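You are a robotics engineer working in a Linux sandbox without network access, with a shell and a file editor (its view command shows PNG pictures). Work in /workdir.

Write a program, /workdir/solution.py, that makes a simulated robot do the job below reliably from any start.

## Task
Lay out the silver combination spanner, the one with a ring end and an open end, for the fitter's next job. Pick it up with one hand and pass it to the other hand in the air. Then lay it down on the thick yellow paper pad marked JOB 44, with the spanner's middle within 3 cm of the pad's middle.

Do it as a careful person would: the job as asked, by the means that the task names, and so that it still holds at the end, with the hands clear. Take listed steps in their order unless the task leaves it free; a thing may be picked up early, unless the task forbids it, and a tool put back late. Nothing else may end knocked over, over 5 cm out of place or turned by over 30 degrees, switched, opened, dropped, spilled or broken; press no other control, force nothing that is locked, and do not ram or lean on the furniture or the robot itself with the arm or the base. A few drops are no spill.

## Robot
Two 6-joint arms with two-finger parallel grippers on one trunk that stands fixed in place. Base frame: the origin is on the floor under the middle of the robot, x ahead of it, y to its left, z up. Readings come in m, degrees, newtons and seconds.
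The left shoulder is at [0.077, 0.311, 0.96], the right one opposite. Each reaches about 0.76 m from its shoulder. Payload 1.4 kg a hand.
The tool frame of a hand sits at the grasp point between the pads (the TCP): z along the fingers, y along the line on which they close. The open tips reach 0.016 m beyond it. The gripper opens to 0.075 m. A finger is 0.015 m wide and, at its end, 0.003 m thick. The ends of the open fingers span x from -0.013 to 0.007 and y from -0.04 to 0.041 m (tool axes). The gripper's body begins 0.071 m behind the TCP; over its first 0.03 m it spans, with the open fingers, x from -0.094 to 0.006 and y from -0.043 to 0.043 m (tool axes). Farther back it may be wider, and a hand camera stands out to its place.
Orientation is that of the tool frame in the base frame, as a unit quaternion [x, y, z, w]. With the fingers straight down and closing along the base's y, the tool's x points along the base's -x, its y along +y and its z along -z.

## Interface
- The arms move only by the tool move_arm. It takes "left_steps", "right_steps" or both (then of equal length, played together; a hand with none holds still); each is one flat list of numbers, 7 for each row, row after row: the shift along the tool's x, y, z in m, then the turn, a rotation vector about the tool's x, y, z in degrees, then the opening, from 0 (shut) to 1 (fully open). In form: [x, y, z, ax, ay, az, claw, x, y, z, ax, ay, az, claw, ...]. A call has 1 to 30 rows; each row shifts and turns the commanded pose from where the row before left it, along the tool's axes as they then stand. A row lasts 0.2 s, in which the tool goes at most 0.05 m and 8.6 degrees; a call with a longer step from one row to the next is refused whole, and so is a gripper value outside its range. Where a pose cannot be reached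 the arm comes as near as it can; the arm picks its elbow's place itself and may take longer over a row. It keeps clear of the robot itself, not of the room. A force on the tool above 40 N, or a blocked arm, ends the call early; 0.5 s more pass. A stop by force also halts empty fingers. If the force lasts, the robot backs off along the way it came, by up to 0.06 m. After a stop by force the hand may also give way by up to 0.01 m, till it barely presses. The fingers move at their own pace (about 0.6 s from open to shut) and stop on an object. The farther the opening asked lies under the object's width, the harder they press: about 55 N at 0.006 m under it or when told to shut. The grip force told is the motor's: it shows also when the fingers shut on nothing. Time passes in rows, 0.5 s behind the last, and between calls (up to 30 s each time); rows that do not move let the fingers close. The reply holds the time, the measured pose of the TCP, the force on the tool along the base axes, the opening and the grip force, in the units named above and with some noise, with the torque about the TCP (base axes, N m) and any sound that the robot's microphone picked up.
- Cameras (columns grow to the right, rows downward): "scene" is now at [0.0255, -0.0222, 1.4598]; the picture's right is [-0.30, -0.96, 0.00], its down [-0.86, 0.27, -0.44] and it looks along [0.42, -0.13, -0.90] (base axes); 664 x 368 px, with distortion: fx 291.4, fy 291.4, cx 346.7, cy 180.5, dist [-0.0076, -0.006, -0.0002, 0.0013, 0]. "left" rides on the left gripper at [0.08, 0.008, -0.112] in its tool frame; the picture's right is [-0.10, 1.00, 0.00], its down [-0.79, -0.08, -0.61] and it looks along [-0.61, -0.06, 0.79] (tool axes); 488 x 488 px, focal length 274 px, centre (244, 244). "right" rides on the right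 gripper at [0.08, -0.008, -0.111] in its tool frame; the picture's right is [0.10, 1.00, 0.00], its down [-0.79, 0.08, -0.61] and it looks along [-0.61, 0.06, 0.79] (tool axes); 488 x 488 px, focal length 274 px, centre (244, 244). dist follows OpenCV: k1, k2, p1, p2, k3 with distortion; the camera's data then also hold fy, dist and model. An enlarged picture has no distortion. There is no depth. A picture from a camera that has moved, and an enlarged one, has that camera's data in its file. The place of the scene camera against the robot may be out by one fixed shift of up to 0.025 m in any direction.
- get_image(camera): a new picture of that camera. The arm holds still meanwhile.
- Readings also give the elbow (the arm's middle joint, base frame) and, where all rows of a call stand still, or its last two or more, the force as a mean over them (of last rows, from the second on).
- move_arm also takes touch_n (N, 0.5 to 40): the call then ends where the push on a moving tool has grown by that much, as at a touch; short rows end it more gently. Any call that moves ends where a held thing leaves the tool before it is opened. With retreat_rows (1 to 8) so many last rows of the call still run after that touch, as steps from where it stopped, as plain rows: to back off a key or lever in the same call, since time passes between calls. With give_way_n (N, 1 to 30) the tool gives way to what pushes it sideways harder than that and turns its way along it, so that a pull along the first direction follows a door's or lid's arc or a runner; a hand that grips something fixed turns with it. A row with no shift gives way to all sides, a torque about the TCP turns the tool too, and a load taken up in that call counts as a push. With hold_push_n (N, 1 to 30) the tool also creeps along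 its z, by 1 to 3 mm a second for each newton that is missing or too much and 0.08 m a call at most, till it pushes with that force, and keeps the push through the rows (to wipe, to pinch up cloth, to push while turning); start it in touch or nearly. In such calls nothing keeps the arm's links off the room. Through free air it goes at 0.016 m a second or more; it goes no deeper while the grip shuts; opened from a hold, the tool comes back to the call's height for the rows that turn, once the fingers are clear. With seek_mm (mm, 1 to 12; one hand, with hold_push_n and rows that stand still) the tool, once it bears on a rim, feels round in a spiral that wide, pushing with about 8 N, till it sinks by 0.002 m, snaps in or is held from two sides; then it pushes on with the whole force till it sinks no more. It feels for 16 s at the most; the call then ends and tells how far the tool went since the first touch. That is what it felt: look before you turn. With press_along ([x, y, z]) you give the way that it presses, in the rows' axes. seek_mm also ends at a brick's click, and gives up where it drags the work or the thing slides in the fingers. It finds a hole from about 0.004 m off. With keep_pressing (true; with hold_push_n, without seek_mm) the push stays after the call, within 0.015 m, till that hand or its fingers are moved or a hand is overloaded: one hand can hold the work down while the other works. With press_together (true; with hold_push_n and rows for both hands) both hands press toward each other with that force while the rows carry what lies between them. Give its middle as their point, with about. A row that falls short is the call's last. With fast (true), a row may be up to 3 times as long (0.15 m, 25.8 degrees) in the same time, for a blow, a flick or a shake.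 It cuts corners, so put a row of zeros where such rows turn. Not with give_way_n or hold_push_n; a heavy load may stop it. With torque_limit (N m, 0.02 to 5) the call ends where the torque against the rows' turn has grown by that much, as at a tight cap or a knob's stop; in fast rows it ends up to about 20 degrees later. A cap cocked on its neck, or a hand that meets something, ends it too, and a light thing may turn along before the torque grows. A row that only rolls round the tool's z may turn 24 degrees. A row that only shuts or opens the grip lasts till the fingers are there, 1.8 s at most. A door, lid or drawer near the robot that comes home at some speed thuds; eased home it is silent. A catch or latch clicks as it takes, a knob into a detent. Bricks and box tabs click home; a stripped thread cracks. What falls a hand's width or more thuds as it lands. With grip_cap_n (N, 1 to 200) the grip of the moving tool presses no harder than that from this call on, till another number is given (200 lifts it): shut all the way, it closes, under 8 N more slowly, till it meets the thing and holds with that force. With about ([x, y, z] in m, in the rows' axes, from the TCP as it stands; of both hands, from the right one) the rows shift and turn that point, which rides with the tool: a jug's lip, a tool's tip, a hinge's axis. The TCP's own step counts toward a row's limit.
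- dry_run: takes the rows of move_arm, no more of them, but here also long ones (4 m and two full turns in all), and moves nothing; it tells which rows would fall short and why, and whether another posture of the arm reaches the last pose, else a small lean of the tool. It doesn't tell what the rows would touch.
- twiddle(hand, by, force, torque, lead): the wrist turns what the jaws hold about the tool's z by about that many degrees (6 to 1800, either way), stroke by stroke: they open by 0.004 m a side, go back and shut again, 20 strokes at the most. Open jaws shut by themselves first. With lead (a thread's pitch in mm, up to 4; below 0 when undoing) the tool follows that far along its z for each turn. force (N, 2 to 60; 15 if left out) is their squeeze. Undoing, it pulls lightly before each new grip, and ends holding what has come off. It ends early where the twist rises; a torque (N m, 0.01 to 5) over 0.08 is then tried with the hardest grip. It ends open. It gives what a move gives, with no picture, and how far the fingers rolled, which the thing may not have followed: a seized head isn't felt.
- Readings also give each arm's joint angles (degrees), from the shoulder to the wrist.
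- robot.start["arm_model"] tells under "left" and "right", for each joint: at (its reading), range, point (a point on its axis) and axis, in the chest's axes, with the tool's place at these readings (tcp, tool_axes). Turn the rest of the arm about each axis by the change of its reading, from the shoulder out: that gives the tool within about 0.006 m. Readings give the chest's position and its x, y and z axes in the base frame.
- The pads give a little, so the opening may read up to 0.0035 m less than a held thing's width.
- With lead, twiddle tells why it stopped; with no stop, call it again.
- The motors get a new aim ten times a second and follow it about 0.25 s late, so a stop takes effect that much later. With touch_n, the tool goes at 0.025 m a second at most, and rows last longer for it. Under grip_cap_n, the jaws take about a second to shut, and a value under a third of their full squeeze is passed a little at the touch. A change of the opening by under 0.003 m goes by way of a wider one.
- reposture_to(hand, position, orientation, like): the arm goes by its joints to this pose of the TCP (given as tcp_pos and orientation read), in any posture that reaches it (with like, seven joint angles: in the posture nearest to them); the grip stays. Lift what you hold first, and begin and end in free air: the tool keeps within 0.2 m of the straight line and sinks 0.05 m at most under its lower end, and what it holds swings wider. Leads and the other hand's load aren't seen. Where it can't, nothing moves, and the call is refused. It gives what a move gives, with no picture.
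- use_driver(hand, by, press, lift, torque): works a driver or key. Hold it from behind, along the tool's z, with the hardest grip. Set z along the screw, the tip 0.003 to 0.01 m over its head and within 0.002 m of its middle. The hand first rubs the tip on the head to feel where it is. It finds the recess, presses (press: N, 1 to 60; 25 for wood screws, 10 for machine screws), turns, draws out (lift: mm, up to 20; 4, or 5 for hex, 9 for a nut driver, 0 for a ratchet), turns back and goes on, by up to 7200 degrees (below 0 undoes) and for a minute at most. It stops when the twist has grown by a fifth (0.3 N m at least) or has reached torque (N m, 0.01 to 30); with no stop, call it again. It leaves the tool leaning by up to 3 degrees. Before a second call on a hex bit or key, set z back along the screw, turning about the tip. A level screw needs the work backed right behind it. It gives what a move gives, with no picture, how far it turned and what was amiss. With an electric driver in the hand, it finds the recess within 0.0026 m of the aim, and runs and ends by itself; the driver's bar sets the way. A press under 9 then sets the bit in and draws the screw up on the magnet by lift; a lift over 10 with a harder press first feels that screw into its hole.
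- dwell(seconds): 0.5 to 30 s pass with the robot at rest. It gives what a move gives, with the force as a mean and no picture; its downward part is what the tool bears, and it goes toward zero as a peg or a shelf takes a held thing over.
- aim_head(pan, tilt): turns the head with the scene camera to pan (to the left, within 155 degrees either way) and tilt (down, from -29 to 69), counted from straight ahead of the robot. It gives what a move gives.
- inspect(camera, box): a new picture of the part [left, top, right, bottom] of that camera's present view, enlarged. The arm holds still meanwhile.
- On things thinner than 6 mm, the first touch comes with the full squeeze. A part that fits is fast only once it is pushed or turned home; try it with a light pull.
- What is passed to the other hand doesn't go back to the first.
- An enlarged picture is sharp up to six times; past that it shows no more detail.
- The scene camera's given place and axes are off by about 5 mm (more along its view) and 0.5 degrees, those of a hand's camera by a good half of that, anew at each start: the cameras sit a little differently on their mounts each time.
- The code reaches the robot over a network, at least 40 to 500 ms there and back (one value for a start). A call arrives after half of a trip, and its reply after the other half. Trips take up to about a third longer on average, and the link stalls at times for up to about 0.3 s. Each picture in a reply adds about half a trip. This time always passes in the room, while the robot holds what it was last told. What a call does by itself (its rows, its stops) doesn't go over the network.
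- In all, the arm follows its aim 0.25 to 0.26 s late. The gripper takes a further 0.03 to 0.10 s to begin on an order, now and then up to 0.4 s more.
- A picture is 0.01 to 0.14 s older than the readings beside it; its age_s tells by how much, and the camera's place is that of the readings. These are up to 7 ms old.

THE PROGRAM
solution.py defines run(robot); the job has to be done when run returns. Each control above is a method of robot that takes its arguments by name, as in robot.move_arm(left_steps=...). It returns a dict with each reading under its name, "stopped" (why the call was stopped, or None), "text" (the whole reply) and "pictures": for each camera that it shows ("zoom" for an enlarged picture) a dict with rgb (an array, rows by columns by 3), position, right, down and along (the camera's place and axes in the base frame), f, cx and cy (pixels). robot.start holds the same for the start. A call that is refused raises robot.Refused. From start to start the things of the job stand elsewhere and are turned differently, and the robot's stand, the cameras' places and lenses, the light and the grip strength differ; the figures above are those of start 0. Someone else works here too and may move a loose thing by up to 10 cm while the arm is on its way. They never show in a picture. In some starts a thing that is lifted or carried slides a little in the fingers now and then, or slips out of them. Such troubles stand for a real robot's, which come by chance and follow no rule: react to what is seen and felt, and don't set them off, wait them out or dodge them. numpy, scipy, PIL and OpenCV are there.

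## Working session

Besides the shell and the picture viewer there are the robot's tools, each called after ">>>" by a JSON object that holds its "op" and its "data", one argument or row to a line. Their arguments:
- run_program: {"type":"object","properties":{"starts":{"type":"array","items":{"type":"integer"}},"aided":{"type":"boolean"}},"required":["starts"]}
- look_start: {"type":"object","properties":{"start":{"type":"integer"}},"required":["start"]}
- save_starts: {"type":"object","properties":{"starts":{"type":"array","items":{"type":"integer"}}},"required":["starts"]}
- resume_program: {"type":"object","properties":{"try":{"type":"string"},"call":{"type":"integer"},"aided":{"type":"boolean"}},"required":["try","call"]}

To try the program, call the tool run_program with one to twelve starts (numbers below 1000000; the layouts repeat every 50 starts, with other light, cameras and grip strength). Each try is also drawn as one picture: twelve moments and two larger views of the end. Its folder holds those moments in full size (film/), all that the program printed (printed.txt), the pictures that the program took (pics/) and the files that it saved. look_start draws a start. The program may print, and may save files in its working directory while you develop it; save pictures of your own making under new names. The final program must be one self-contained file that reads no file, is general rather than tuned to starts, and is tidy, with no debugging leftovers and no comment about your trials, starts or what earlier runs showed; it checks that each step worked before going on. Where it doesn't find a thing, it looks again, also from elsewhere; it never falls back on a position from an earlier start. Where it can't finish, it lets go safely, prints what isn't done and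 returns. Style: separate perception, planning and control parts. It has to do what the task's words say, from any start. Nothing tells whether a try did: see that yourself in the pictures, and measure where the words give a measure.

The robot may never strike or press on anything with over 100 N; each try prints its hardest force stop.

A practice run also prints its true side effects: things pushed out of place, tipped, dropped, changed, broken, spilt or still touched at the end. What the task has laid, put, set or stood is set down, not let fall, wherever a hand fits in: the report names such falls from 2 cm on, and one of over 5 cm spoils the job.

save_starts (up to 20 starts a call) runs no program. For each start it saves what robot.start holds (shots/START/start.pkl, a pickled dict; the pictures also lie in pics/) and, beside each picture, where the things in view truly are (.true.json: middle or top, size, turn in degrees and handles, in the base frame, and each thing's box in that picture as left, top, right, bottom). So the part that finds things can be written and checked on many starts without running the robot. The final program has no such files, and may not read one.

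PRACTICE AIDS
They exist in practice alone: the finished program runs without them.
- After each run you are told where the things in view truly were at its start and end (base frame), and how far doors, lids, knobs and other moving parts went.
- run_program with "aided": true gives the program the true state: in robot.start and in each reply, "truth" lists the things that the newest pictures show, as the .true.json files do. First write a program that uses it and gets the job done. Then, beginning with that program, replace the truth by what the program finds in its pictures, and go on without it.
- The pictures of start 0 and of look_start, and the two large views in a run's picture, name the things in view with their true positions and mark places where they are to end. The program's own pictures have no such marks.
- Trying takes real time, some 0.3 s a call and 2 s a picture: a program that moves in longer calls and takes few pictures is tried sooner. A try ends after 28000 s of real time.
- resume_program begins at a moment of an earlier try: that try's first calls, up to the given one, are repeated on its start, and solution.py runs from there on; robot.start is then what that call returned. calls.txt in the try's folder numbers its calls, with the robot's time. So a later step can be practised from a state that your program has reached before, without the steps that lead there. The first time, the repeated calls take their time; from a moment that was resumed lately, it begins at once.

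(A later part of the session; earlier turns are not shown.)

```bash
cd /workdir; cat dev/src/d_control.py
```

```text
# ======================================================================================================
# Control
# ======================================================================================================

FULL_OPENING = 0.075
WORK_AREA = (np.array([0.58, -0.04, BENCH_TOP + 0.02]), (0.25, 0.40))       # its middle, and half its extent
AIMED_WITHIN, ACCEPTED_WITHIN = 0.021, 0.027                                # spanner's middle from the pad's
NO_POINTS = np.empty((0, 3))


class Setback(Exception):
    """A step did not work out; the job goes on from how things now stand."""


def required(plan, what):
    if plan is None:
        raise Setback(what)
    return plan


class Link:
    """The robot, with its newest readings and the poses that its arms were last told to take."""

    def __init__(self, robot):
        self.robot, self.readings = robot, robot.start
        self.commands = {}
        self.take_up_poses()

    def pose(self, side):
        return Pose(self.readings[side + "_tcp_pos"],
                    Rotation.from_quat(self.readings[side + "_orientation"]).as_matrix())

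    def take_up_poses(self):
        self.commands = {side: self.pose(side) for side in PARKED}

    def call(self, name, **arguments):
        try:
            reply = getattr(self.robot, name)(**arguments)
        except self.robot.Refused as refusal:
            raise Setback(f"{name} was refused: {refusal}") from refusal
        if "left_tcp_pos" in reply:
            self.readings = reply
        return reply

    def play(self, side, poses, openings):
        """Take one hand through the poses with these finger openings."""
        for first in range(0, len(poses), 30):
            way = [self.commands[side], *poses[first:first + 30]]
            rows = [np.r_[a.step_to(b), min(opening / FULL_OPENING, 1)]
                    for a, b, opening in zip(way, way[1:], openings[first:])]
            reply = self.call("move_arm", **{side + "_steps": np.ravel(rows).tolist()})
            self.commands[side] = way[-1]
            if reply["stopped"] or "out of reach" in reply["text"]:
                self.take_up_poses()
                raise Setback(f"the {side} arm's move ended early: {reply['stopped'] or 'out of reach'}")


class Arm:
    """One arm. While it holds the spanner, `held` is the spanner's pose in its tool frame."""

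    def __init__(self, link, side):
        self.link, self.side = link, side
        self.facing = 1 if side == "left" else -1       # its camera toward the other arm, over a crosswise spanner
        self.model = ArmModel(link.readings, side)
        self.opening = FULL_OPENING
        self.grasp = self.held = None

    @property
    def pose(self):
        return self.link.pose(self.side)

    @property
    def command(self):
        return self.link.commands[self.side]

    @property
    def width(self):
        return self.link.readings[self.side + "_grip_width"]

    @property
    def angles(self):
        return np.array(self.link.readings[self.side + "_joint angles"])[ArmModel.JOINTS]

    @property
    def spanner(self):
        return self.pose @ self.held

    def holds(self):
        return self.held is not None and self.width > 0.003

    def follow(self, poses, opening):
        self.opening = self.opening if opening is None else opening
        self.link.play(self.side, [*poses, poses[-1]], [self.opening] * (len(poses) + 1))

    def line_to(self, pose, stride=0.015, opening=None):
        self.follow(straight_path(self.command, pose, stride), opening)

    def swing_to(self, pose, stride=0.03, opening=None):
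        angles = self.model.inverse(self.command)
        self.follow(joint_path(self.model, self.command, self.angles if angles is None else angles, pose, stride),
                    opening)

    def lead_to(self, pose, stride=0.008):
        """Go on to a pose nearby, commanding as far beyond it as the soft joints now trail behind."""
        lead = self.pose.step_to(self.command)
        lead *= np.repeat([min(limit / (np.linalg.norm(part) + 1e-9), 1)
                           for limit, part in ((0.016, lead[:3]), (2.5, lead[3:]))], 3)
        led = pose.stepped(lead)
        self.line_to(led if np.isfinite(self.model.strain(led)) else pose, stride)

    def settle_at(self, pose):
        """Come down to a pose in free air, and correct until the readings show the tool there."""
        way = self.command.p - pose.p
        self.line_to(pose.shifted(unit(way) * min(0.016, np.linalg.norm(way))), 0.01)
        for _ in range(4):
            self.lead_to(pose)
            if np.linalg.norm(self.pose.p - pose.p) < 0.0025:
                break

    def touch_down(self, pose):
        """Line up over a pose that lies just under a surface, then sink until the surface holds the tool back."""
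        self.swing_to(pose.shifted((TOUCH_FROM + 0.008) * UP), 0.012)
        self.lead_to(pose.shifted(TOUCH_FROM * UP))
        self.line_to(self.command.shifted((pose.p[2] - self.pose.p[2]) * UP), 0.008)
        while self.command.p[2] > max(self.pose.p[2] - 0.019, pose.p[2] - 0.02):
            self.line_to(self.command.shifted(-0.006 * UP))

    def hover_over(self, pose, height):
        self.swing_to(required(plan_rise(self.model, pose, height), f"the {self.side} arm can't hover there"), 0.015)

    def rise_to(self, level):
        """Go up until the readings show the tool near this height."""
        for shortfall in (level - self.command.p[2], 0.012):
            if self.pose.p[2] < level - 0.012:
                higher = plan_rise(self.model, self.command, max(shortfall, 0.012))
                self.line_to(required(higher, f"the {self.side} arm can't rise"), 0.012)

    def shut_on(self, grasp):
        """Close the fingers, slowly until they have met the spanner."""
        openings = [*np.arange(self.opening - 0.005, max(grasp.width - 0.006, 0.004), -0.005), 0.0, 0.0]
        self.opening = 0.0
        self.link.play(self.side, [self.command] * len(openings), openings)

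    def take_hold(self, grasp, spanner):
        self.grasp, self.held = grasp, grasp.settled(self.pose.inverse() @ upright(spanner))

    def open_by(self, gap):
        self.grasp = self.held = None
        self.follow([self.command], self.width + gap)

    def park(self):
        """Let go, rise from the bench and move out of the scene camera's way."""
        if level_distance(self.command.p, PARKED[self.side].p) < 0.03:
            return
        if self.opening == 0:
            self.open_by(0.015)
        self.rise_to(CARRY_HEIGHT + 0.025)
        self.swing_to(PARKED[self.side], opening=FULL_OPENING)

    def look(self):
        """The view from the hand's camera; it also shows whether the held spanner has slid in the fingers."""
        picture = self.link.call("get_image", camera=self.side)["pictures"][self.side]
        screens = gripper_screens(self.pose, self.width)
        if self.holds():
            tracked = track_spanner(View(picture, screens), self.spanner)
            self.held = self.pose.inverse() @ tracked if tracked else self.held
            screens.append(spanner_screen(self.spanner))
        return View(picture, screens)

    def views_round(self, place):
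        """Views from well above a place and from round about it, each with the point that it looks at."""
        for offset in ((0, 0), (0.07, 0), (-0.04, -0.12), (-0.04, 0.12), (0.06, -0.12), (0.06, 0.12)):
            spot = Pose([*(place[:2] + offset), BENCH_TOP + 0.015], turn(UP, -90 - 10 * self.facing))
            lookout = plan_look(self.model, spot, Grasp(0.0, self.facing, 26), SEARCH_ABOVE)
            if lookout:
                self.swing_to(lookout, 0.02)
                yield self.look(), spot.p


class Head:
    """The scene camera. Its place is known only roughly, so it guides the hands and compares places."""

    def __init__(self, link):
        self.link, self.pan, self.camera = link, None, None

    def look(self, centre, radius, pan=0):
        """An enlarged view that reaches `radius` to each side of a point."""
        if pan != self.pan:
            self.link.call("aim_head", pan=pan, tilt=52)
            self.pan, self.camera = pan, View(self.link.call("get_image", camera="scene")["pictures"]["scene"])
        size = np.array(self.camera.clear.shape[::-1])
        half = size / size[0] * self.camera.focal[0] * radius / ((centre - self.camera.eye) @ self.camera.axes[2])
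        middle = np.clip(self.camera.project(centre), half, size - half)
        box = np.r_[middle - half, middle + half].astype(int).tolist()
        return View(self.link.call("inspect", camera="scene", box=box)["pictures"]["zoom"])

    def survey(self):
        """Search the work area, from more than one way if need be: the spanner's pose, the pad's and the cork."""
        spanner = pad = None
        for pan in (0, 20, -20):
            view = self.look(WORK_AREA[0], 0.46, pan)
            pad = pad or whole_pad(view, *WORK_AREA)
            spanner = spanner or search_spanner(view, *WORK_AREA, lambda point: self.look(point, 0.2, self.pan))
            if spanner and pad:
                break
        return spanner, pad, find_cork(view, *WORK_AREA)


class Job:
    """Pick with the left hand, pass to the right, lay down, check. Each round starts from what the hands hold."""

    ROUNDS, PATIENCE = 40, 6                # rounds in all, and how often the same setback may come

    def __init__(self, robot):
        link = Link(robot)
        self.left, self.right, self.head = Arm(link, "left"), Arm(link, "right"), Head(link)
        self.pad, self.cork, self.pass_depths = None, NO_POINTS, None
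        self.last_place = WORK_AREA[0]
        self.failed_grasps, self.offers_left = [], 0
        self.passed = self.laid = False

    def work(self):
        setbacks = collections.Counter()
        for _ in range(self.ROUNDS):
            try:
                if self.right.holds():
                    self.release_giver()
                    self.lay_on_pad()
                elif self.left.holds() and self.offers_left:
                    self.pass_over()
                elif self.left.holds():
                    self.put_back()
                elif self.check_or_pick():
                    return True
            except (Setback, ValueError, cv2.error) as setback:
                print(f"Setback: {setback}.")
                setbacks[str(setback)] += 1
                if setbacks[str(setback)] == self.PATIENCE:
                    break
        return False

    def check_or_pick(self):
        """With both hands clear, see how things lie. True if the job is done; else pick the spanner up."""
        arm = self.right if self.passed else self.left
        if arm.held:
            self.last_place = arm.spanner.p
        self.right.park()
        self.left.park()
        view, spanner = self.survey(arm)
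        if self.laid:
            off = level_distance(view.slide(spanner.p, self.pad.p[2] + 0.003), self.pad.p)
            print(f"The spanner's middle lies {off * 100:.1f} cm from the pad's.")
            if off < ACCEPTED_WITHIN:
                arm.park()
                return True
        if self.pass_depths is None:
            self.pass_depths = np.linspace(min(spanner.p[0], 0.55), min(spanner.p[0] - 0.07, 0.52), 4)
        self.pick(arm, steadied(Pose([*spanner.p[:2], self.height_of(spanner)], spanner.R), 90))
        return False

    def height_of(self, spanner):
        """The lying spanner's height, judged against the pad so that the camera's own error drops out."""
        return np.clip(spanner.p[2] - self.pad.p[2] + PAD_TOP, BENCH_TOP + 0.004, BLOCK_TOP + 0.002)

    def survey(self, arm):
        """Find the pad, the cork and the spanner, by the head or else by a hand. Gives the spanner with its view."""
        spanner, self.pad, cork = self.head.survey()
        if self.pad is None:
            self.pad = self.search_pad(WORK_AREA[0] - 0.1 * Y)
            self.right.park()
        if spanner:
            if len(cork):
                self.cork = cork + (spanner.p - self.head.camera.slide(spanner.p, self.height_of(spanner))) * [1, 1, 0]
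            return self.head.camera, spanner
        for view, spot in arm.views_round(self.last_place):
            spanner = search_spanner(view, spot, (0.2, 0.22), lambda point: view)
            if spanner:
                self.pad = whole_pad(view, spot, (0.2, 0.22)) or self.pad
                return view, spanner
        raise Setback("the spanner is not to be seen")

    def search_pad(self, place):
        for view, spot in self.right.views_round(place):
            pad = whole_pad(view, spot, (0.25, 0.25))
            if pad:
                return pad
        raise Setback("the pad is not to be seen")

    def pick(self, arm, spanner):
        spanner, grasp = self.line_up(arm, spanner)
        self.laid = False
        self.failed_grasps.append(grasp)
        aim = grasp.tool(spanner)
        (arm.touch_down if grasp.resting else arm.settle_at)(aim)
        if arm.pose.p[2] > aim.p[2] + 0.02:
            raise Setback(f"the {arm.side} fingers stopped short of the spanner")
        arm.shut_on(grasp)
        if abs(arm.width - grasp.width + 0.001) > 0.0045:
            raise Setback(f"the {arm.side} fingers did not shut on the spanner")
        arm.take_hold(grasp, spanner)
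        self.offers_left = 2 if grasp.leaves_room else 0
        arm.rise_to(arm.pose.p[2] + max(CARRY_HEIGHT - spanner.p[2], 0.04))
        if not arm.holds():
            raise Setback("the spanner slipped out as it was lifted")
        self.failed_grasps.pop()

    def line_up(self, arm, spanner):
        """Look from above and again from close by. Gives the spanner's pose and the grasp that the hand is set for."""
        def choose(facing_now=0):
            return required(plan_pick(arm.model, spanner, self.cork, arm is self.left, self.failed_grasps, facing_now),
                            f"the {arm.side} hand can't reach the spanner")

        grasp = choose()
        for _ in range(4):
            lookout = required(plan_look(arm.model, spanner, grasp, LOOK_ABOVE), "no place to look from")
            arm.swing_to(lookout, opening=FULL_OPENING)
            view = arm.look()
            sighting = required(find_spanner(view, spanner, shift=0.05, swing=16, rise=0.025),
                                "the spanner is no longer where it was")
            correction = (sighting.pose.p - spanner.p) * [1, 1, 0]
            cork = find_cork(view, sighting.pose.p, (0.16, 0.16))
            self.cork = cork if len(cork) > 0.75 * len(self.cork) else self.cork + correction
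            self.pad = self.pad.shifted(correction)
            spanner, facing = steadied(sighting.pose, 7), grasp.facing
            self.last_place, grasp = spanner.p, choose(facing)
            if sighting.whole and grasp.facing == facing:
                arm.swing_to(grasp.tool(spanner, READY_ABOVE), 0.015, grasp.opening)
                return required(track_spanner(arm.look(), spanner), "the spanner is not under the hand"), grasp
        raise Setback("the hand's camera doesn't show the whole spanner")

    def put_back(self):
        """The left hand's hold is no good for a pass: lay the spanner on its block, where the ring stands free."""
        arm = self.left
        self.right.park()
        arm.look()
        target = np.median(self.cork, axis=0) + 0.004 * Y if len(self.cork) else np.r_[0.52, 0.1, BENCH_TOP]
        tool = required(plan_lay(arm.model, arm.held, target - 0.004 * UP, NO_POINTS, (-90, -95, -100), arm.angles[5]),
                        "the block is out of reach")
        arm.hover_over(tool, HOVER_ABOVE)
        arm.touch_down(tool)
        self.let_go(arm)
        self.failed_grasps = []

    def offer(self):
        giver = self.left
        things = np.vstack([self.cork, pad_points(self.pad)])
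        pose = plan_offer(giver.model, self.right.model, giver.held, self.pass_depths, things)
        giver.swing_to(required(pose, "no place to pass the spanner"), 0.015)

    def pass_over(self):
        giver, taker = self.left, self.right
        self.offers_left -= 1
        taker.park()
        self.offer()
        for attempt in range(5):
            spanner = giver.spanner
            grasp = required(plan_take(spanner, giver.pose), "the left hand leaves no room for the right")
            lookout = required(plan_look(taker.model, spanner, grasp, TAKE_LOOK_ABOVE), "no place to look from")
            if attempt == 0:
                taker.swing_to(lookout.shifted(0.07 * taker.model.toward_shoulder(lookout.p) + 0.015 * UP))
            taker.line_to(lookout, opening=FULL_OPENING)
            sighting = required(find_spanner(taker.look(), spanner, shift=0.025, swing=16, rise=0.03),
                                "the right hand's camera doesn't show the spanner")
            seen = steadied(sighting.pose, 5)
            giver.held = giver.pose.inverse() @ upright(seen)
            if not sighting.whole:
                continue
            grasp = required(plan_take(seen, giver.pose), "the left hand leaves no room for the right")
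            if attempt < 2 and (abs(tilt_of(seen)) > 9 or taker.model.strain(grasp.tool(seen)) > 1.5):
                taker.rise_to(taker.pose.p[2] + 0.025)
                self.offer()
            elif self.take(grasp, seen):
                return
        raise Setback("the right hand got no hold on the spanner")

    def take(self, grasp, spanner):
        """Grip the offered spanner. The width that the fingers meet tells if they went too deep or not deep enough."""
        taker = self.right
        taker.line_to(grasp.tool(spanner, 0.035), opening=grasp.opening + 0.006)
        for _ in range(3):
            taker.settle_at(grasp.tool(spanner))
            taker.shut_on(grasp)
            excess = taker.width - grasp.width
            if -0.0035 < excess < 0.005:
                taker.take_hold(grasp, spanner)
                return True
            taker.follow([taker.command], grasp.opening + 0.006)
            taker.line_to(grasp.tool(spanner, 0.025))
            if not self.left.holds():
                raise Setback("the spanner slipped out of the left hand")
            spanner = spanner.shifted(UP * (0.005 if excess > 0 else -0.005))
        return False

    def release_giver(self):
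        giver = self.left
        if giver.opening == 0 and not self.passed:
            away = 0.01 * giver.model.toward_shoulder(giver.pose.p) - 0.04 * unit(giver.pose.R[:, 0] * [1, 1, 0])
            giver.open_by(0.02)
            self.passed, self.failed_grasps = self.right.holds(), []
            giver.line_to(giver.command.shifted(away + 0.025 * UP))
        giver.park()
        if not self.right.holds():
            raise Setback("the spanner slipped out of the right hand")

    def lay_on_pad(self):
        """Hover over the pad and look until it is where the hand is set for; touch down, look once more, let go."""
        arm = self.right
        tool = self.laying_pose()
        for _ in range(6):
            arm.hover_over(tool, HOVER_ABOVE)
            if not self.follow_pad(arm.look()):
                self.pad = whole_pad(self.head.look(WORK_AREA[0], 0.46), *WORK_AREA) or self.search_pad(self.pad.p)
                tool = self.laying_pose()
                continue
            set_for, tool = tool, self.laying_pose()
            if tool.is_near(set_for, 0.04, 25):
                arm.touch_down(tool)
                if self.follow_pad(arm.look()) and level_distance(self.pad.p, landing(arm.spanner)) < AIMED_WITHIN:
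                    self.let_go(arm)
                    self.laid = True
                    return
                arm.rise_to(tool.p[2] + HOVER_ABOVE)
        raise Setback("the spanner could not be brought over the pad")

    def follow_pad(self, view):
        """Update the pad's pose from a hand's view. False if it has gone from a place that the view shows."""
        sighting = find_pad(view, self.pad.p, (0.2, 0.2))
        if sighting and (sighting.whole or level_distance(sighting.pose.p, self.pad.p) > 0.035):
            self.pad = sighting.pose
        return bool(sighting) or view.shows(pad_points(self.pad)).mean() < 0.45

    def laying_pose(self):
        arm = self.right
        target = np.r_[self.pad.p[:2], np.clip(self.pad.p[2], PAD_TOP - 0.012, PAD_TOP + 0.012) - 0.004]
        return required(plan_lay(arm.model, arm.held, target, self.cork, np.arange(0, 360, 5), arm.angles[5]),
                        "the pad is out of reach")

    def let_go(self, arm):
        if not arm.holds():
            raise Setback("the spanner slipped out before it was down")
        self.last_place = arm.spanner.p
        arm.open_by(0.012)

    def wind_up(self):
        """Set down what a hand still holds, clear both hands and tell what is left undone."""
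        for arm in (self.right, self.left):
            try:
                if arm.holds() and not (arm is self.right and self.left.holds()):
                    arm.touch_down(arm.pose.shifted((BENCH_TOP - arm.spanner.p[2]) * UP))
                arm.park()
            except (Setback, ValueError) as setback:
                print(f"Setback: {setback}.")
        print("Not done: the spanner " + ("is not known to lie on the middle of the pad." if self.passed else
                                          "has not been passed to the other hand, nor laid on the pad."))


def run(robot):
    job = Job(robot)
    if job.work():
        print("Done: the spanner was passed from the left hand to the right and lies on the pad.")
    else:
        job.wind_up()
```

```bash
cd /workdir; cat dev/src/b_perception.py; cat dev/src/x_drop.py dev/src/z_dev.py dev/mkdrop.py
```

```text
# ======================================================================================================
# Perception
# ======================================================================================================

BENCH_TOP = 0.76                        # nominal: it centres the searches, the hand cameras then measure
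BLOCK_TOP = BENCH_TOP + 0.03            # the cork block, and about the other low things on the bench
PAD_TOP = BENCH_TOP + 0.008
PAD_HALF = np.array([0.0635, 0.038])
PAD_BINDING = 0.006
RING_AT, HEAD_AT = -0.077, 0.0718       # centres of the spanner's two ends, from its middle
SHANK = np.array([[-0.067, 0.0056], [-0.05, 0.005], [0.0, 0.0055], [0.042, 0.0062], [0.059, 0.0083]])


class Outline:
    """The edges of a flat thing: points in its own frame, each with its direction, height and part name."""

    def __init__(self):
        self.points, self.tangents = np.empty((0, 3)), np.empty((0, 3))
        self.half, self.wall, self.part = np.empty(0), np.empty(0, bool), np.empty(0, str)

    def add(self, part, corners, half_thickness, wall=True, spacing=0.001):
        """Add a run of edge that has the material on its left. Without a wall only its near rim shows."""
        corners = np.c_[corners, np.zeros(len(corners))]
        run = np.r_[0, np.cumsum(np.linalg.norm(np.diff(corners, axis=0), axis=1))]
        count = int(run[-1] / spacing) + 1
        ends = np.column_stack([np.interp(np.linspace(0, run[-1], count + 1), run, c) for c in corners.T])
        self.points = np.vstack([self.points, (ends[1:] + ends[:-1]) / 2])
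        self.tangents = np.vstack([self.tangents, unit(np.diff(ends, axis=0))])
        self.half = np.r_[self.half, [half_thickness] * count]
        self.wall = np.r_[self.wall, [wall] * count]
        self.part = np.r_[self.part, [part] * count]

    def edges(self, pose, eye):
        """Points, tangents and part names of the rims that show from eye, in the thing's frame."""
        sight = unit(pose.inverse().at(eye) - self.points)
        far = np.flatnonzero(self.wall & ((sight * np.cross(self.tangents, UP)).sum(axis=1) > 0.15))
        index = np.r_[np.arange(len(self.points)), far]
        heights = np.sign(sight[:, 2].mean()) * np.r_[self.half, -self.half[far]]
        return self.points[index] + np.outer(heights, UP), self.tangents[index], self.part[index]


def spanner_outline():
    """The spanner, with x from the ring toward the open end."""
    def arc(centre, radius, first, last):
        angles = np.radians(np.linspace(first, last, 40))
        return centre + radius * np.c_[np.cos(angles), np.sin(angles)]

    ring, head = (RING_AT, 0.0), (HEAD_AT, 0.0015)
    jaw = [[0.0858, -0.0024], [0.0716, -0.0057], [0.0668, 0.0003], [0.0678, 0.0071], [0.0815, 0.0109]]
    outline = Outline()
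    outline.add("ring", arc(ring, 0.0099, 32, 328), 0.0045)
    outline.add("ring", arc(ring, 0.0099, -32, 32), 0.0045, wall=False)
    outline.add("ring", arc(ring, 0.007, 360, 0), 0.0045)
    outline.add("shank", SHANK[::-1], 0.0018, spacing=0.002)
    outline.add("shank", SHANK * [1, -1], 0.0018, spacing=0.002)
    outline.add("head", arc(head, 0.0144, 44, 150), 0.0027)
    outline.add("head", arc(head, 0.0144, 150, 224), 0.0027, wall=False)
    outline.add("head", arc(head, 0.0144, 224, 342), 0.0027)
    outline.add("head", jaw, 0.0027)
    return outline


def pad_outline():
    """The pad's yellow face; the red binding lies along its +y side."""
    long, wide = PAD_HALF
    corners = [[-long, -wide], [long, -wide], [long, wide - PAD_BINDING], [-long, wide - PAD_BINDING]]
    outline = Outline()
    for part, first, second in zip(("foot", "right", "top", "left"), corners, corners[1:] + corners[:1]):
        outline.add(part, [first, second], 0.0, wall=False, spacing=0.002)
    return outline


SPANNER, PAD = spanner_outline(), pad_outline()


def edge_field(image):
    """Edge direction (as a doubled angle) at each pixel, about equally strong for faint and bold edges."""
    smooth = cv2.GaussianBlur(image, (0, 0), 0.8)
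    across, down = (cv2.Sobel(smooth, cv2.CV_32F, dx, 1 - dx, scale=1 / 8) for dx in (1, 0))
    scale = 2 * cv2.GaussianBlur((across ** 2 + down ** 2).mean(axis=2), (0, 0), 2.0) + 1.5 ** 2
    return np.dstack([(across ** 2 - down ** 2).mean(axis=2), (2 * across * down).mean(axis=2)]) / scale[..., None]


def doubled(directions):
    return np.c_[directions[:, 0] ** 2 - directions[:, 1] ** 2, 2 * directions[:, 0] * directions[:, 1]]


def sample(image, pixels):
    return cv2.remap(image, pixels.astype(np.float32), None, cv2.INTER_LINEAR)


def correlate(image, kernel):
    return cv2.filter2D(image, -1, kernel.astype(np.float32), borderType=cv2.BORDER_CONSTANT)


def gripper_screens(tool, width):
    """A gripper's body and two fingers, each as the corners of a convex body, with some margin."""
    def slab(xs, ys, z):
        return [(x, y, z) for x in xs for y in ys]

    bodies = [slab((-0.094, 0.012), (-0.07, 0.07), -0.06) + slab((-0.094, 0.012), (-0.07, 0.07), -0.1)]
    for side in (1, -1):
        bodies.append(slab((-0.003, 0.009), side * (width / 2 + np.array([-0.001, 0.006])), 0.019)
                      + slab((-0.07, 0.009), side * (width / 2 + np.array([-0.001, 0.027])), -0.06))
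    return [tool.at(body) for body in bodies]


def spanner_screen(spanner):
    """The corners of a box round the spanner's shank."""
    return spanner.at(list(itertools.product((-0.088, 0.088), (-0.009, 0.009), (-0.003, 0.003))))


class View:
    """A picture and its camera. The convex bodies in `screens` hide what lies behind them."""

    def __init__(self, picture, screens=()):
        self.rgb = picture["rgb"].astype(np.float32)
        self.eye = np.array(picture["position"], float)
        self.axes = unit([picture["right"], picture["down"], picture["along"]])
        self.focal = np.array([picture["f"], picture.get("fy", picture["f"])])
        self.centre = np.array([picture["cx"], picture["cy"]]) - 0.5
        hidden = np.ones(self.rgb.shape[:2], np.uint8)
        hidden[2:-2, 2:-2] = 0
        for body in screens:
            cv2.fillConvexPoly(hidden, cv2.convexHull(self.project(body).astype(np.int32)), 1)
        self.clear = 1 - hidden.astype(np.float32)
        self.field = edge_field(self.rgb)
        bench_grey = np.maximum(np.median(self.rgb[hidden == 0], axis=0), 1)
        self.colours = cv2.GaussianBlur(self.rgb, (0, 0), 1.0) / bench_grey
        self.washed_out = ((self.rgb[..., :2].min(axis=2) > 240) & (bench_grey.mean() > 105)).astype(np.float32)

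    def project(self, points):
        local = (np.asarray(points) - self.eye) @ self.axes.T
        return self.centre + self.focal * local[..., :2] / np.maximum(local[..., 2:], 1e-3)

    def slide(self, points, height):
        """Move points along their lines of sight to the given height."""
        rays = np.asarray(points) - self.eye
        return self.eye + rays * (height - self.eye[2]) / rays[..., 2:]

    def shows(self, points):
        return sample(self.clear, self.project(points)[None])[0] > 0.99


class TopView:
    """A view as seen from straight above on a level plane: columns run along x and rows along y."""

    def __init__(self, view, centre, reach, cell):
        self.view, self.centre, self.cell = view, np.array(centre, float), cell
        xs, ys = (np.arange(c - r, c + r, cell) for c, r in zip(centre, reach))
        self.points = np.dstack([*np.meshgrid(xs, ys), np.full((len(ys), len(xs)), centre[2])])
        self.pixels = view.project(self.points)
        self.clear = cv2.erode(self.of(view.clear), np.ones((5, 5)))

    def of(self, image):
        return sample(image, self.pixels)

    def peaks(self, scores, count, apart):
        """The cells with the best scores, at least `apart` from each other."""
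        scores, cells = scores.copy(), []
        for _ in range(count):
            cell = cv2.minMaxLoc(scores)[3]
            cells.append(cell[::-1])
            cv2.circle(scores, cell, int(apart / self.cell), -1e9, -1)
        return cells


class Sighting:
    """A thing's pose and, for each part of its outline, the share in view and the share of that borne out."""

    def __init__(self, pose, shown, support):
        self.pose, self.shown, self.support = pose, shown, support
        self.score = sum(shown[part] * (support[part] - 0.45) for part in shown)
        self.whole = False

    def bears_out(self, part, shown, support):
        return self.shown[part] >= shown and self.support[part] >= support


def fit(view, outline, start, expected, spread, slack):
    """Pull an outline from the pose `start` onto the picture's edges, which are first sought within `slack`.

    It is held to the pose `expected` by `spread`, the standard deviations of shift and turn in its own axes.
    """
    pose, spread = start, np.array(spread, float)
    per_metre = view.focal[0] / np.linalg.norm(start.p - view.eye)
    finest = max(0.8, 0.0004 * per_metre)
    steps = np.linspace(-2.5, 2.5, 21)
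    for width in np.r_[np.geomspace(max(slack * per_metre, finest), finest, 20), [finest] * 12]:
        local, tangents, parts = outline.edges(pose, view.eye)
        pixels, shown = view.project(pose.at(local)), view.shows(pose.at(local))
        normals = unit(view.project(pose.at(local + 1e-4 * tangents)) - pixels)[:, ::-1] * [1, -1]
        probes = sample(view.field, pixels[:, None] + width * steps[:, None] * normals[:, None])
        strength = np.maximum((probes * doubled(normals)[:, None]).sum(axis=2), 0) * shown[:, None]
        pull = strength ** 2 * np.exp(-steps ** 2 / 2)
        offsets = width * (pull @ steps) / (pull.sum(axis=1) + 1e-6)
        weights = np.minimum(pull.max(axis=1) / 0.25, 1) / (3 * width) ** 2
        slopes = np.column_stack([((view.project(pose.stepped(nudge).at(local)) - pixels) * normals).sum(axis=1)
                                  for nudge in np.diag(spread) * 0.01]) / 0.01
        system = slopes.T @ (weights[:, None] * slopes) + np.eye(6)
        drive = slopes.T @ (weights * offsets) + pose.step_to(expected) / spread
        pose = pose.stepped(np.linalg.solve(system, drive) * spread)
    borne = np.minimum(strength[:, np.abs(steps) <= 1].max(axis=1) / 0.5, 1)
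    members = {str(part): parts == part for part in np.unique(parts)}
    return Sighting(pose, {part: shown[of].mean() for part, of in members.items()},
                    {part: borne[of].sum() / max(shown[of].sum(), 1) for part, of in members.items()})


def spanner_candidates(top, yaws, heights, count):
    """Slide the spanner's ring, shank and head over a top view; give the poses where the three agree best."""
    view, level = top.view, top.centre[2]
    field = cv2.GaussianBlur(edge_field(top.of(view.rgb)) * top.clear[..., None], (0, 0), 0.001 / top.cell)

    def agreement(attitude, part, anchor):
        pose = Pose(top.centre, attitude)
        local, tangents, parts = SPANNER.edges(pose, view.eye)
        points = view.slide(pose.at(local[parts == part] - anchor * X), level)
        cells = np.rint((points - top.centre)[:, 1::-1] / top.cell).astype(int)
        half = np.abs(cells).max(axis=0)
        kernel = np.zeros((*(2 * half + 1), 2))
        np.add.at(kernel, tuple((cells + half).T), -doubled(tangents[parts == part] @ attitude.T) / len(cells))
        return np.sqrt(np.maximum(sum(correlate(field[..., k], kernel[..., k]) for k in (0, 1)), 0))

    def offset_by(scores, offset):
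        return cv2.warpAffine(scores, np.c_[np.eye(2), -offset[:2] / top.cell], scores.shape[::-1])

    best, choice, options = np.zeros_like(top.clear), np.zeros(top.clear.shape, int), []
    ring = agreement(np.eye(3), "ring", RING_AT)
    for yaw in yaws:
        shank = agreement(turn(UP, yaw), "shank", 0.0)
        for attitude in (turn(UP, yaw), turn(UP, yaw) @ turn(X, 180)):
            head = agreement(attitude, "head", HEAD_AT)
            for height in heights:
                along = heading(yaw) * (view.eye[2] - level) / (view.eye[2] - height)
                scores = shank + offset_by(ring, RING_AT * along) + offset_by(head, HEAD_AT * along)
                choice[scores > best] = len(options)
                best = np.maximum(best, scores)
                options.append((height, attitude))
    picks = [(top.points[cell], *options[choice[cell]]) for cell in top.peaks(best, count, apart=0.006)]
    return [Pose(view.slide(point, height), attitude) for point, height, attitude in picks]


def find_spanner(view, expected, shift, swing, rise):
    """Look for the spanner within `shift` sideways, `swing` in yaw and `rise` in height of the expected pose.

    Gives None unless the picture bears out the shank and an end; with both ends the sighting is `whole`.
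    """
    top = TopView(view, expected.p, (shift + 0.11, shift + 0.11), 0.001)
    yaws = bearing(expected.R[:, 0]) + np.arange(-swing, swing + 1, 2)
    levels = 2 * int(rise / np.linalg.norm(expected.p - view.eye) / 0.025) + 3
    heights = expected.p[2] + np.linspace(-rise, rise, levels)
    spread = (shift, shift, rise, 2, 10, swing)
    best = max((fit(view, SPANNER, start, Pose(expected.p, start.R), spread, slack=0.002)
                for start in spanner_candidates(top, yaws, heights, 5)), key=lambda sighting: sighting.score)
    ends = [best.bears_out(end, shown=0.6, support=0.55) for end in ("ring", "head")]
    best.whole = all(ends)
    return best if best.bears_out("shank", shown=0.5, support=0.6) and any(ends) else None


def search_spanner(view, centre, reach, closer_view):
    """The pose of the spanner, lying any way round in an area, or None. `closer_view` gives a view of a point."""
    top = TopView(view, centre, reach, cell=0.0018)
    heights = centre[2] + (view.eye[2] - centre[2]) * np.array([-0.044, 0, 0.044])
    for candidate in spanner_candidates(top, np.arange(0, 360, 3), heights, 3):
        candidate = Pose(view.slide(candidate.p, centre[2]), candidate.R)
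        sighting = find_spanner(closer_view(candidate.p), candidate, shift=0.015, swing=8, rise=0.04)
        if sighting and sighting.whole:
            return sighting.pose
    return None


def track_spanner(view, known):
    """Correct the spanner's place and yaw from close by, where only one end shows; its height stays."""
    spread = (0.006, 0.006, 0.0002, 0.2, 0.2, 3)
    starts = [known.shifted(known.R @ shift) for shift in itertools.product((-0.005, 0, 0.005), (-0.004, 0.004), [0])]
    best = max((fit(view, SPANNER, start, known, spread, slack=0.003) for start in starts),
               key=lambda sighting: sighting.score)
    end_seen = any(best.bears_out(end, shown=0.5, support=0.55) for end in ("ring", "head"))
    return best.pose if best.bears_out("shank", shown=0.3, support=0.7) and end_seen else None


def is_yellow(colours):
    red, green, blue = np.moveaxis(colours, -1, 0)
    return (green > 1.4) & (green > 0.9 * red) & (green < 1.2 * red) & (blue < 0.86 * green)


def is_red(colours):
    red, green, blue = np.moveaxis(colours, -1, 0)
    return (red > 1.45 * green) & (green < 1.35 * blue)


def find_pad(view, centre, reach):
    """Look for a yellow rectangle of the pad's size with a red binding; `whole` if its place is fixed both ways."""
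    top = TopView(view, [*centre[:2], PAD_TOP], reach, 0.002)
    yellow = is_yellow(top.of(view.colours)) | (top.of(view.washed_out) > 0.5)
    yellow = cv2.morphologyEx(yellow.astype(np.float32), cv2.MORPH_CLOSE, np.ones((5, 5)))
    marks = np.arange(-45, 46) * top.cell
    grid = np.dstack(np.meshgrid(marks, marks))
    yaws, scores = np.arange(0, 180, 4), []
    for yaw in yaws:
        beyond = (np.abs(grid @ turn(UP, yaw)[:2, :2]) - PAD_HALF + [0, PAD_BINDING / 2]).max(axis=2)
        face, border = beyond < 0, (beyond > 0.003) & (beyond < 0.014)
        scores.append((correlate((1.5 * yellow - 0.5) * top.clear, face)
                       + correlate((0.15 - 1.15 * yellow) * top.clear, border)) / face.sum())
    scores, sightings = np.array(scores), []
    for cell in top.peaks(scores.max(axis=0), 3, apart=0.05):
        if scores[:, cell[0], cell[1]].max() < 0.16:
            continue
        for half_turn in (0, 180):
            attitude = turn(UP, yaws[scores[:, cell[0], cell[1]].argmax()] + half_turn)
            start = Pose(top.points[cell] + attitude[:, 1] * PAD_BINDING / 2, attitude)
            sighting = fit(view, PAD, start, start, (0.02, 0.02, 0.012, 3, 3, 6), slack=0.004)
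            binding = sighting.pose.at([[x, PAD_HALF[1] - PAD_BINDING / 2, 0] for x in np.linspace(-0.058, 0.058, 30)])
            shown = view.shows(binding)
            redness = is_red(sample(view.colours, view.project(binding)[None])[0])[shown].sum()
            if shown.sum() < 8 or redness > 0.3 * shown.sum():
                sighting.score += redness / len(binding)
                sightings.append(sighting)
    if not sightings:
        return None
    best = max(sightings, key=lambda sighting: sighting.score)
    best.whole = all(any(best.bears_out(side, shown=0.4, support=0.55) for side in pair)
                     for pair in (("foot", "top"), ("left", "right")))
    return best


def pad_points(pad):
    """Points that cover the pad's face."""
    return pad.at([[x, y, 0] for x, y in itertools.product(*np.outer(PAD_HALF, np.linspace(-1, 1, 9)))])


def whole_pad(view, centre, reach):
    sighting = find_pad(view, centre, reach)
    return sighting.pose if sighting and sighting.whole else None


def find_cork(view, centre, reach):
    """Points that cover the top of the cork block, as far as the view shows it."""
    top = TopView(view, [*centre[:2], BLOCK_TOP], reach, 0.001)
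    red, green, blue = np.moveaxis(cv2.GaussianBlur(top.of(view.colours), (0, 0), 1.5), -1, 0)
    cork = (red > 1.45) & (green > 0.68 * red) & (green < 0.89 * red) & (blue < 0.88 * green) & (top.clear > 0.5)
    cork = cv2.morphologyEx(cork.astype(np.uint8), cv2.MORPH_OPEN, np.ones((5, 5)))
    cork = cv2.morphologyEx(cork, cv2.MORPH_CLOSE, np.ones((25, 25)))
    covered = np.zeros_like(cork)
    for patch in cv2.findContours(cork, cv2.RETR_EXTERNAL, cv2.CHAIN_APPROX_SIMPLE)[0]:
        if cv2.contourArea(patch) * top.cell ** 2 > 0.0008:
            cv2.fillConvexPoly(covered, cv2.convexHull(patch), 1)
    return top.points[::4, ::4][covered[::4, ::4] > 0]



_TAB=[([0.351, 0.4935, 0.9476, 0.3482, -0.1901, 0.9471], 'back', '0.05'), ([0.3586, 0.1648, 0.9471, 0.313, -0.1134, 0.9472], '', '0.8'), ([0.3285, 0.5212, 0.9478, 0.3158, -0.1053, 0.9468], '0,-0.09,0', '1'), ([0.3113, 0.1203, 0.9974, 0.3085, -0.1245, 0.9767], '-0.02,-0.06,-15', '1'), ([0.2736, 0.4455, 0.9817, 0.3297, -0.2175, 0.9778], 'back', '1'), ([0.3108, 0.5434, 0.9483, 0.2616, -0.0734, 0.9803], '-0.02,0.03,0', '1')]
_D={}
_init=Job.__init__
def _i(s,robot):
    _init(s,robot); k=np.r_[robot.start['left_tcp_pos'],robot.start['right_tcp_pos']]
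    _,_D['l'],_D['r']=min(_TAB,key=lambda t:np.linalg.norm(k-t[0])); print('scenario',_D)
Job.__init__=_i
def _drop(arm):
    held=arm.held; arm.open_by(0.03); arm.held=held; arm.opening=0; arm.link.readings[arm.side+'_grip_width']=0.0
    raise Setback('rehearsed drop')
_po=Job.pass_over
def _p(s):
    l=_D['l']; _D['l']=''
    if l=='offer': s.offer(); _drop(s.left)
    elif l=='back': s.offers_left=0; return
    elif l:
        dx,dy,dyaw=map(float,l.split(','))
        sp=s.left.pose@s.left.held; sp=Pose([sp.p[0]+dx,sp.p[1]+dy,0.835],turn(UP,bearing(sp.R[:,0])+dyaw))
        best=cheapest(((abs(r)/10,Pose(sp.p,sp.R@turn(X,r))@s.left.held.inverse()) for r in range(-40,41,4)),s.left.model.strain)
        s.left.swing_to(best,0.015); _drop(s.left)
    _po(s)
Job.pass_over=_p
_lp=Job.lay_on_pad
def _l(s):
    r=_D['r']; _D['r']=''
    if r:
        goal=plan_rise(s.right.model,s.laying_pose(PAD_TOP),HOVER_ABOVE); c=s.right.command
        s.right.swing_to(c.stepped(c.step_to(goal)*float(r)),0.015); _drop(s.right)
    _lp(s)
Job.lay_on_pad=_l


# ---- development recorder
import pickle, builtins, traceback, time as _time
np.set_printoptions(precision=3,suppress=True,linewidth=200)
_out=open('out.txt','w')
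def log(*a): builtins.print(*a,file=_out,flush=True)
def print(*a):
    builtins.print(*a); log('>>>',*a)
_S={'truth':{}, 'n':0,'t':0}
def _T(name):
    t=_S['truth'].get(name)
    return '' if not t else ' | true %s y%.0f t%s'%(np.array(t['centre']),t.get('yaw',0),t.get('tilt'))
def _P(p): return 'None' if p is None else '%s y%.1f t%.1f up%.2f'%(p.p,bearing(p.R[:,0]),tilt_of(p),p.R[2,2])
def _F(d): return ' '.join('%s%.2f'%(k[0],v) for k,v in d.items())
class Recorder:
    def __init__(s,robot):
        s._r=robot; s.start=robot.start; s.Refused=robot.Refused; s.calls=[('start',{},robot.start)]
    def __getattr__(s,name):
        def f(**k):
            r=getattr(s._r,name)(**k); s.calls.append((name,k,r)); n=len(s.calls)-1
            if r.get('truth'):
                tr=r['truth']; tr=tr['things'] if isinstance(tr,dict) else tr
                _S['truth']={t['name']:t for t in tr}
            if name=='move_arm':
                side='left' if 'left_steps' in k else 'right'
                log('#%d t%.1f %s rows%d'%(n,r['time'],side,len(k[side+'_steps'])//7),np.array(r[side+'_tcp_pos']),'w%.4f'%r[side+'_grip_width'],'F',np.round(r[side+'_wrist_force']),np.round(r[side+'_joint angles']),r['stopped'] or '',r.get('sound') or '')
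            else: log('#%d'%n,name,k)
            return r
        return f
def _wrap(name,fmt):
    fn=globals()[name]
    def w(*a,**k):
        t0=_time.process_time(); r=fn(*a,**k); log('   ',name,fmt(r,a),'(%.1fs)'%(_time.process_time()-t0)); return r
    globals()[name]=w
_sig=lambda r: 'None' if r is None else _P(r.pose)+' whole%d shown %s sup %s'%(r.whole,_F(r.shown),_F(r.support))
_G=lambda g,a: 'None' if g is None else 'place %.3f f%d p%d r%.1f sk%d rest%d'%(g.place,g.facing,g.pitch,g.roll,g.skew,g.resting)
_wrap('find_spanner',lambda r,a:_sig(r)+_T('spanner'))
_wrap('track_spanner',lambda r,a:_P(r)+_T('spanner'))
_wrap('find_pad',lambda r,a:_sig(r)+_T('job card pad'))
_wrap('find_cork',lambda r,a:'%d %s'%(len(r),np.median(r,axis=0) if len(r) else '')+_T('sanding block'))
_wrap('plan_pick',_G); _wrap('plan_take',_G)
_wrap('plan_offer',lambda r,a:'None' if r is None else _P(r@a[2]))
_wrap('plan_lay',lambda r,a:'None' if r is None else _P(r@a[1])+' tcp %s'%r.p)
_run=run
def run(robot):
    rec=Recorder(robot)
    try: _run(rec)
    except Exception: builtins.print(traceback.format_exc()[-1200:]); log(traceback.format_exc())
    finally: pickle.dump(rec.calls,open('calls.pkl','wb'))
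"""usage: mkdrop.py 'start:left:right' ...  -> dev/src/x_drop.py (practice harness: opens a hand on purpose to rehearse recovery)"""
import sys,pickle,numpy as np
tab=[]
for a in sys.argv[1:]:
    s,l,r=a.split(':'); st=pickle.load(open('/workdir/shots/%d/start.pkl'%(int(s)%50),'rb'))
    tab.append(([round(float(v),4) for v in list(st['left_tcp_pos'])+list(st['right_tcp_pos'])],l,r))
open('/workdir/dev/src/x_drop.py','w').write('''
_TAB=%r
_D={}
_init=Job.__init__
def _i(s,robot):
    _init(s,robot); k=np.r_[robot.start['left_tcp_pos'],robot.start['right_tcp_pos']]
    _,_D['l'],_D['r']=min(_TAB,key=lambda t:np.linalg.norm(k-t[0])); print('scenario',_D)
Job.__init__=_i
def _drop(arm):
    held=arm.held; arm.open_by(0.03); arm.held=held; arm.opening=0; arm.link.readings[arm.side+'_grip_width']=0.0
    raise Setback('rehearsed drop')
_po=Job.pass_over
def _p(s):
    l=_D['l']; _D['l']=''
    if l=='offer': s.offer(); _drop(s.left)
    elif l=='back': s.offers_left=0; return
    elif l:
        dx,dy,dyaw=map(float,l.split(','))
        sp=s.left.pose@s.left.held; sp=Pose([sp.p[0]+dx,sp.p[1]+dy,0.835],turn(UP,bearing(sp.R[:,0])+dyaw))
        best=cheapest(((abs(r)/10,Pose(sp.p,sp.R@turn(X,r))@s.left.held.inverse()) for r in range(-40,41,4)),s.left.model.strain)
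        s.left.swing_to(best,0.015); _drop(s.left)
    _po(s)
Job.pass_over=_p
_lp=Job.lay_on_pad
def _l(s):
    r=_D['r']; _D['r']=''
    if r:
        goal=plan_rise(s.right.model,s.laying_pose(),HOVER_ABOVE); c=s.right.command
        s.right.swing_to(c.stepped(c.step_to(goal)*float(r)),0.015); _drop(s.right)
    _lp(s)
Job.lay_on_pad=_l
'''%tab)
```

```bash
cd /workdir; cat dev/sh.py dev/sh2.py; ls runs | tail -30; python3 dev/sh.py 017_start18 | cut -c1-220 | head -120
```

```text
"""short view of a run's log"""
import sys,re
for run in sys.argv[1:]:
    print('=====',run)
    for l in open('/workdir/runs/%s/out.txt'%run):
        l=l.rstrip()
        if l.startswith('>>>'): print(l[:130])
        elif 'plan_pick' in l or 'plan_offer' in l: print(re.sub(r' \(.*s\)$','',l))
        elif 'find_spanner' in l: print(re.sub(r'shown.*sup','',re.sub(r' \([0-9.]*s\)$','',l)).replace('find_spanner','fs').replace(' tNone',''))
        elif re.search(r' w0\.0[0-2]',l) and re.search(r'rows[6-9] ',l) and last_open: print('      shut',l[:70])
        m=re.search(r'(left|right) rows.* w(0\.\d+)',l)
        if m: last_open=float(m.group(2))>0.031
        elif 'last_open' not in dir(): last_open=False
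"""log lines between two call numbers, with the true spanner and block after each picture"""
import sys,re
run,a,b=sys.argv[1],int(sys.argv[2]),int(sys.argv[3]); n=0
for l in open('/workdir/runs/%s/out.txt'%run):
    m=re.match(r'#(\d+)',l)
    if m: n=int(m.group(1))
    if a<=n<=b and 'get_image' not in l and 'inspect' not in l and 'aim_head' not in l:
        l=re.sub(r' \([0-9.]*s\)$','',l.rstrip()); l=re.sub(r'shown.*sup','',l); l=re.sub(r' +',' ',l).replace('[ ','[').replace('. ',' ').replace('.]',']')
        l=re.sub(r'; the commanded.*','',l); l=re.sub(r'\(\w+ hand\): ','',l)
        print(l[:150])
013_start14
013_start15
013_start16
013_start17
013_start18
013_start19
013_start20
013_start21
014_start22
014_start23
014_start24
014_start25
014_start26
014_start27
014_start28
014_start29
015_start26
015_start29
016_start1
016_start2
016_start3
016_start4
016_start5
016_start7
017_start1
017_start10
017_start18
017_start19
017_start28
017_start4
===== 017_start18
>>> scenario {'l': '-0.02,-0.06,-15', 'r': '1'}
    fs [0.585 0.055 0.801] y-87.9 t-2.2 up-1.00 whole1  h0.70 r0.91 s0.82 | true [0.58  0.05  0.792] y-90 t2
    plan_pick place -0.077 f1 p26 r5.0 sk0 rest0
    fs [0.587 0.039 0.806] y-92.4 t2.0 up1.00 whole1  h0.90 r0.76 s1.00 | true [0.58  0.05  0.792] y-90 t2
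    plan_pick place -0.077 f1 p26 r5.0 sk0 rest0
      shut #14 t41.1 left rows7 [0.587 0.121 0.805] w0.0182 F [ 3. -0.  0.] [ 7. 
>>> Setback: the spanner slipped out as it was lifted.
    fs [0.584 0.057 0.802] y-91.2 t-2.1 up1.00 whole1  h0.78 r0.90 s0.73 | true [0.581 0.052 0.792] y-92 t1
    plan_pick place -0.077 f1 p26 r2.5 sk0 rest0
    fs [0.589 0.04  0.807] y-94.3 t1.8 up1.00 whole1  h0.89 r0.69 s1.00 | true [0.581 0.052 0.792] y-92 t1
    plan_pick place -0.077 f1 p26 r7.5 sk0 rest0
      shut #27 t84.6 left rows7 [0.593 0.122 0.811] w0.0181 F [-2. -1.  2.] [ 7. 
>>> Setback: rehearsed drop.
    fs [ 0.574 -0.023  0.796] y-101.4 t-15.1 up0.97 whole1  h0.77 r0.72 s0.80 | true [ 0.572 -0.029  0.786] y-100 t16
    plan_pick place -0.077 f1 p26 r12.5 sk0 rest1
    fs [ 0.577 -0.043  0.801] y-102.8 t-9.6 up0.99 whole1  h0.84 r0.86 s0.99 | true [ 0.572 -0.029  0.786] y-100 t16
    plan_pick place -0.077 f1 p26 r12.5 sk8 rest1
      shut #47 t135.0 left rows7 [0.595 0.037 0.82 ] w0.0204 F [1. 0. 3.] [ 18.  
>>> Setback: the left arm's move ended early: stopped in row 7 (left hand): the held thing left the tool; the commanded pose is no
    fs [ 0.582 -0.022  0.797] y-100.1 t-15.7 up0.96 whole1  h0.78 r0.72 s0.79 | true [ 0.58  -0.028  0.786] y-99 t16
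    plan_pick place -0.077 f1 p26 r12.5 sk0 rest1
    fs [ 0.586 -0.042  0.801] y-101.8 t-9.6 up0.99 whole1  h0.84 r0.87 s0.99 | true [ 0.58  -0.028  0.786] y-99 t16
    plan_pick place -0.077 f1 p26 r12.5 sk8 rest1
      shut #65 t184.7 left rows7 [0.606 0.037 0.82 ] w0.0189 F [-3.  1.  5.] [ 18
>>> Setback: the left arm's move ended early: stopped in row 7 (left hand): the held thing left the tool; the commanded pose is no
    fs [ 0.582 -0.021  0.797] y-101.6 t-15.5 up0.96 whole1  h0.76 r0.75 s0.77 | true [ 0.58  -0.027  0.787] y-100 t17
    plan_pick place 0.030 f1 p20 r17.5 sk0 rest0
    fs [ 0.582 -0.042  0.803] y-102.4 t-11.8 up0.98 whole1  h0.84 r0.83 s0.94 | true [ 0.58  -0.027  0.787] y-100 t17
    plan_pick place 0.010 f1 p26 r22.5 sk0 rest0
      shut #77 t229.1 left rows7 [ 0.578 -0.048  0.803] w0.0128 F [ 7. -3.  1.] [
    fs [0.623 0.034 0.804] y-86.8 t-1.5 up1.00 whole1  h0.94 r0.87 s0.78 | true [0.621 0.029 0.792] y-87 t2
    plan_pick place -0.030 f1 p26 r10.0 sk0 rest1
    fs [0.626 0.018 0.81 ] y-90.1 t2.8 up1.00 whole1  h0.87 r0.85 s1.00 | true [0.621 0.029 0.792] y-87 t2
    plan_pick place -0.077 f1 p26 r12.5 sk0 rest0
      shut #100 t284.6 left rows7 [0.625 0.1   0.818] w0.0180 F [-11.   2.   3.] 
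    plan_offer [ 0.527 -0.04   0.84 ] y-90.0 t0.0 up1.00
    fs [ 0.526 -0.027  0.806] y-88.3 t-2.9 up1.00 whole1  h0.73 r0.56 s1.00 | true [ 0.528 -0.025  0.809] y-88 t7
      shut #110 t307.1 right rows8 [ 0.527 -0.051  0.806] w0.0258 F [3. 0. 1.] [ 
      shut #118 t319.0 right rows8 [ 0.527 -0.05   0.815] w0.0157 F [1. 0. 1.] [ 
```

```bash
cd /workdir; python3 dev/sh.py 017_start19 | cut -c1-220 | head -90
```

```text
===== 017_start19
>>> scenario {'l': 'back', 'r': '1'}
    fs [0.64  0.111 0.814] y-88.8 t-2.2 up1.00 whole1  h0.81 r0.94 s0.79 | true [0.63  0.1   0.792] y-90 t2
    plan_pick place -0.077 f1 p26 r15.0 sk8 rest0
    fs [0.627 0.092 0.794] y-91.3 t-1.8 up1.00 whole1  h0.76 r0.87 s1.00 | true [0.63  0.1   0.792] y-90 t2
    plan_pick place -0.077 f1 p26 r7.5 sk8 rest0
      shut #15 t36.2 left rows7 [0.63  0.177 0.789] w0.0177 F [ 6. -0.  2.] [  2.
    fs [0.635 0.106 0.815] y-86.9 t-2.1 up1.00 whole1  h0.80 r0.94 s0.79 | true [0.626 0.095 0.792] y-88 t2
    plan_pick place -0.077 f1 p26 r10.0 sk0 rest0
    fs [0.623 0.088 0.795] y-89.4 t-1.4 up1.00 whole1  h0.76 r0.90 s1.00 | true [0.626 0.095 0.792] y-88 t2
    plan_pick place -0.077 f1 p26 r10.0 sk0 rest0
      shut #41 t94.6 left rows7 [0.624 0.168 0.798] w0.0183 F [6. 0. 0.] [ 2. 75.
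    plan_offer [ 0.55 -0.04  0.84] y-90.0 t0.0 up1.00
>>> Setback: the left arm's move ended early: stopped in row 12 (left hand): the held thing left the tool; the commanded pose is n
    fs [0.592 0.041 0.788] y-84.8 t-5.5 up1.00 whole1  h0.78 r0.89 s0.75 | true [0.584 0.03  0.764] y-88 t1
    plan_pick place -0.077 f1 p26 r2.5 sk0 rest1
    fs [0.581 0.022 0.77 ] y-88.9 t-3.6 up1.00 whole1  h0.86 r0.83 s1.00 | true [0.584 0.03  0.764] y-88 t1
    plan_pick place -0.077 f1 p20 r12.5 sk0 rest1
>>> Setback: the spanner is not under the hand.
    fs [0.537 0.111 0.784] y-84.7 t-5.3 up1.00 whole1  h0.75 r0.89 s0.78 | true [0.527 0.1   0.764] y-87 t1
    plan_pick place -0.077 f1 p26 r0.0 sk0 rest1
    fs [0.525 0.093 0.769] y-88.4 t-2.9 up1.00 whole1  h0.87 r0.69 s1.00 | true [0.527 0.1   0.764] y-87 t1
    plan_pick place -0.077 f1 p26 r0.0 sk0 rest1
      shut #66 t174.4 left rows7 [0.524 0.177 0.779] w0.0179 F [-6.  0.  5.] [ 1.
    plan_offer [ 0.55 -0.06  0.84] y-90.0 t0.0 up1.00
    fs [ 0.547 -0.052  0.832] y-87.6 t-2.0 up1.00 whole1  h0.70 r0.76 s1.00 | true [ 0.551 -0.053  0.834] y-89 t2
      shut #75 t195.6 right rows8 [ 0.547 -0.061  0.834] w0.0131 F [-1.  0.  1.] 
```

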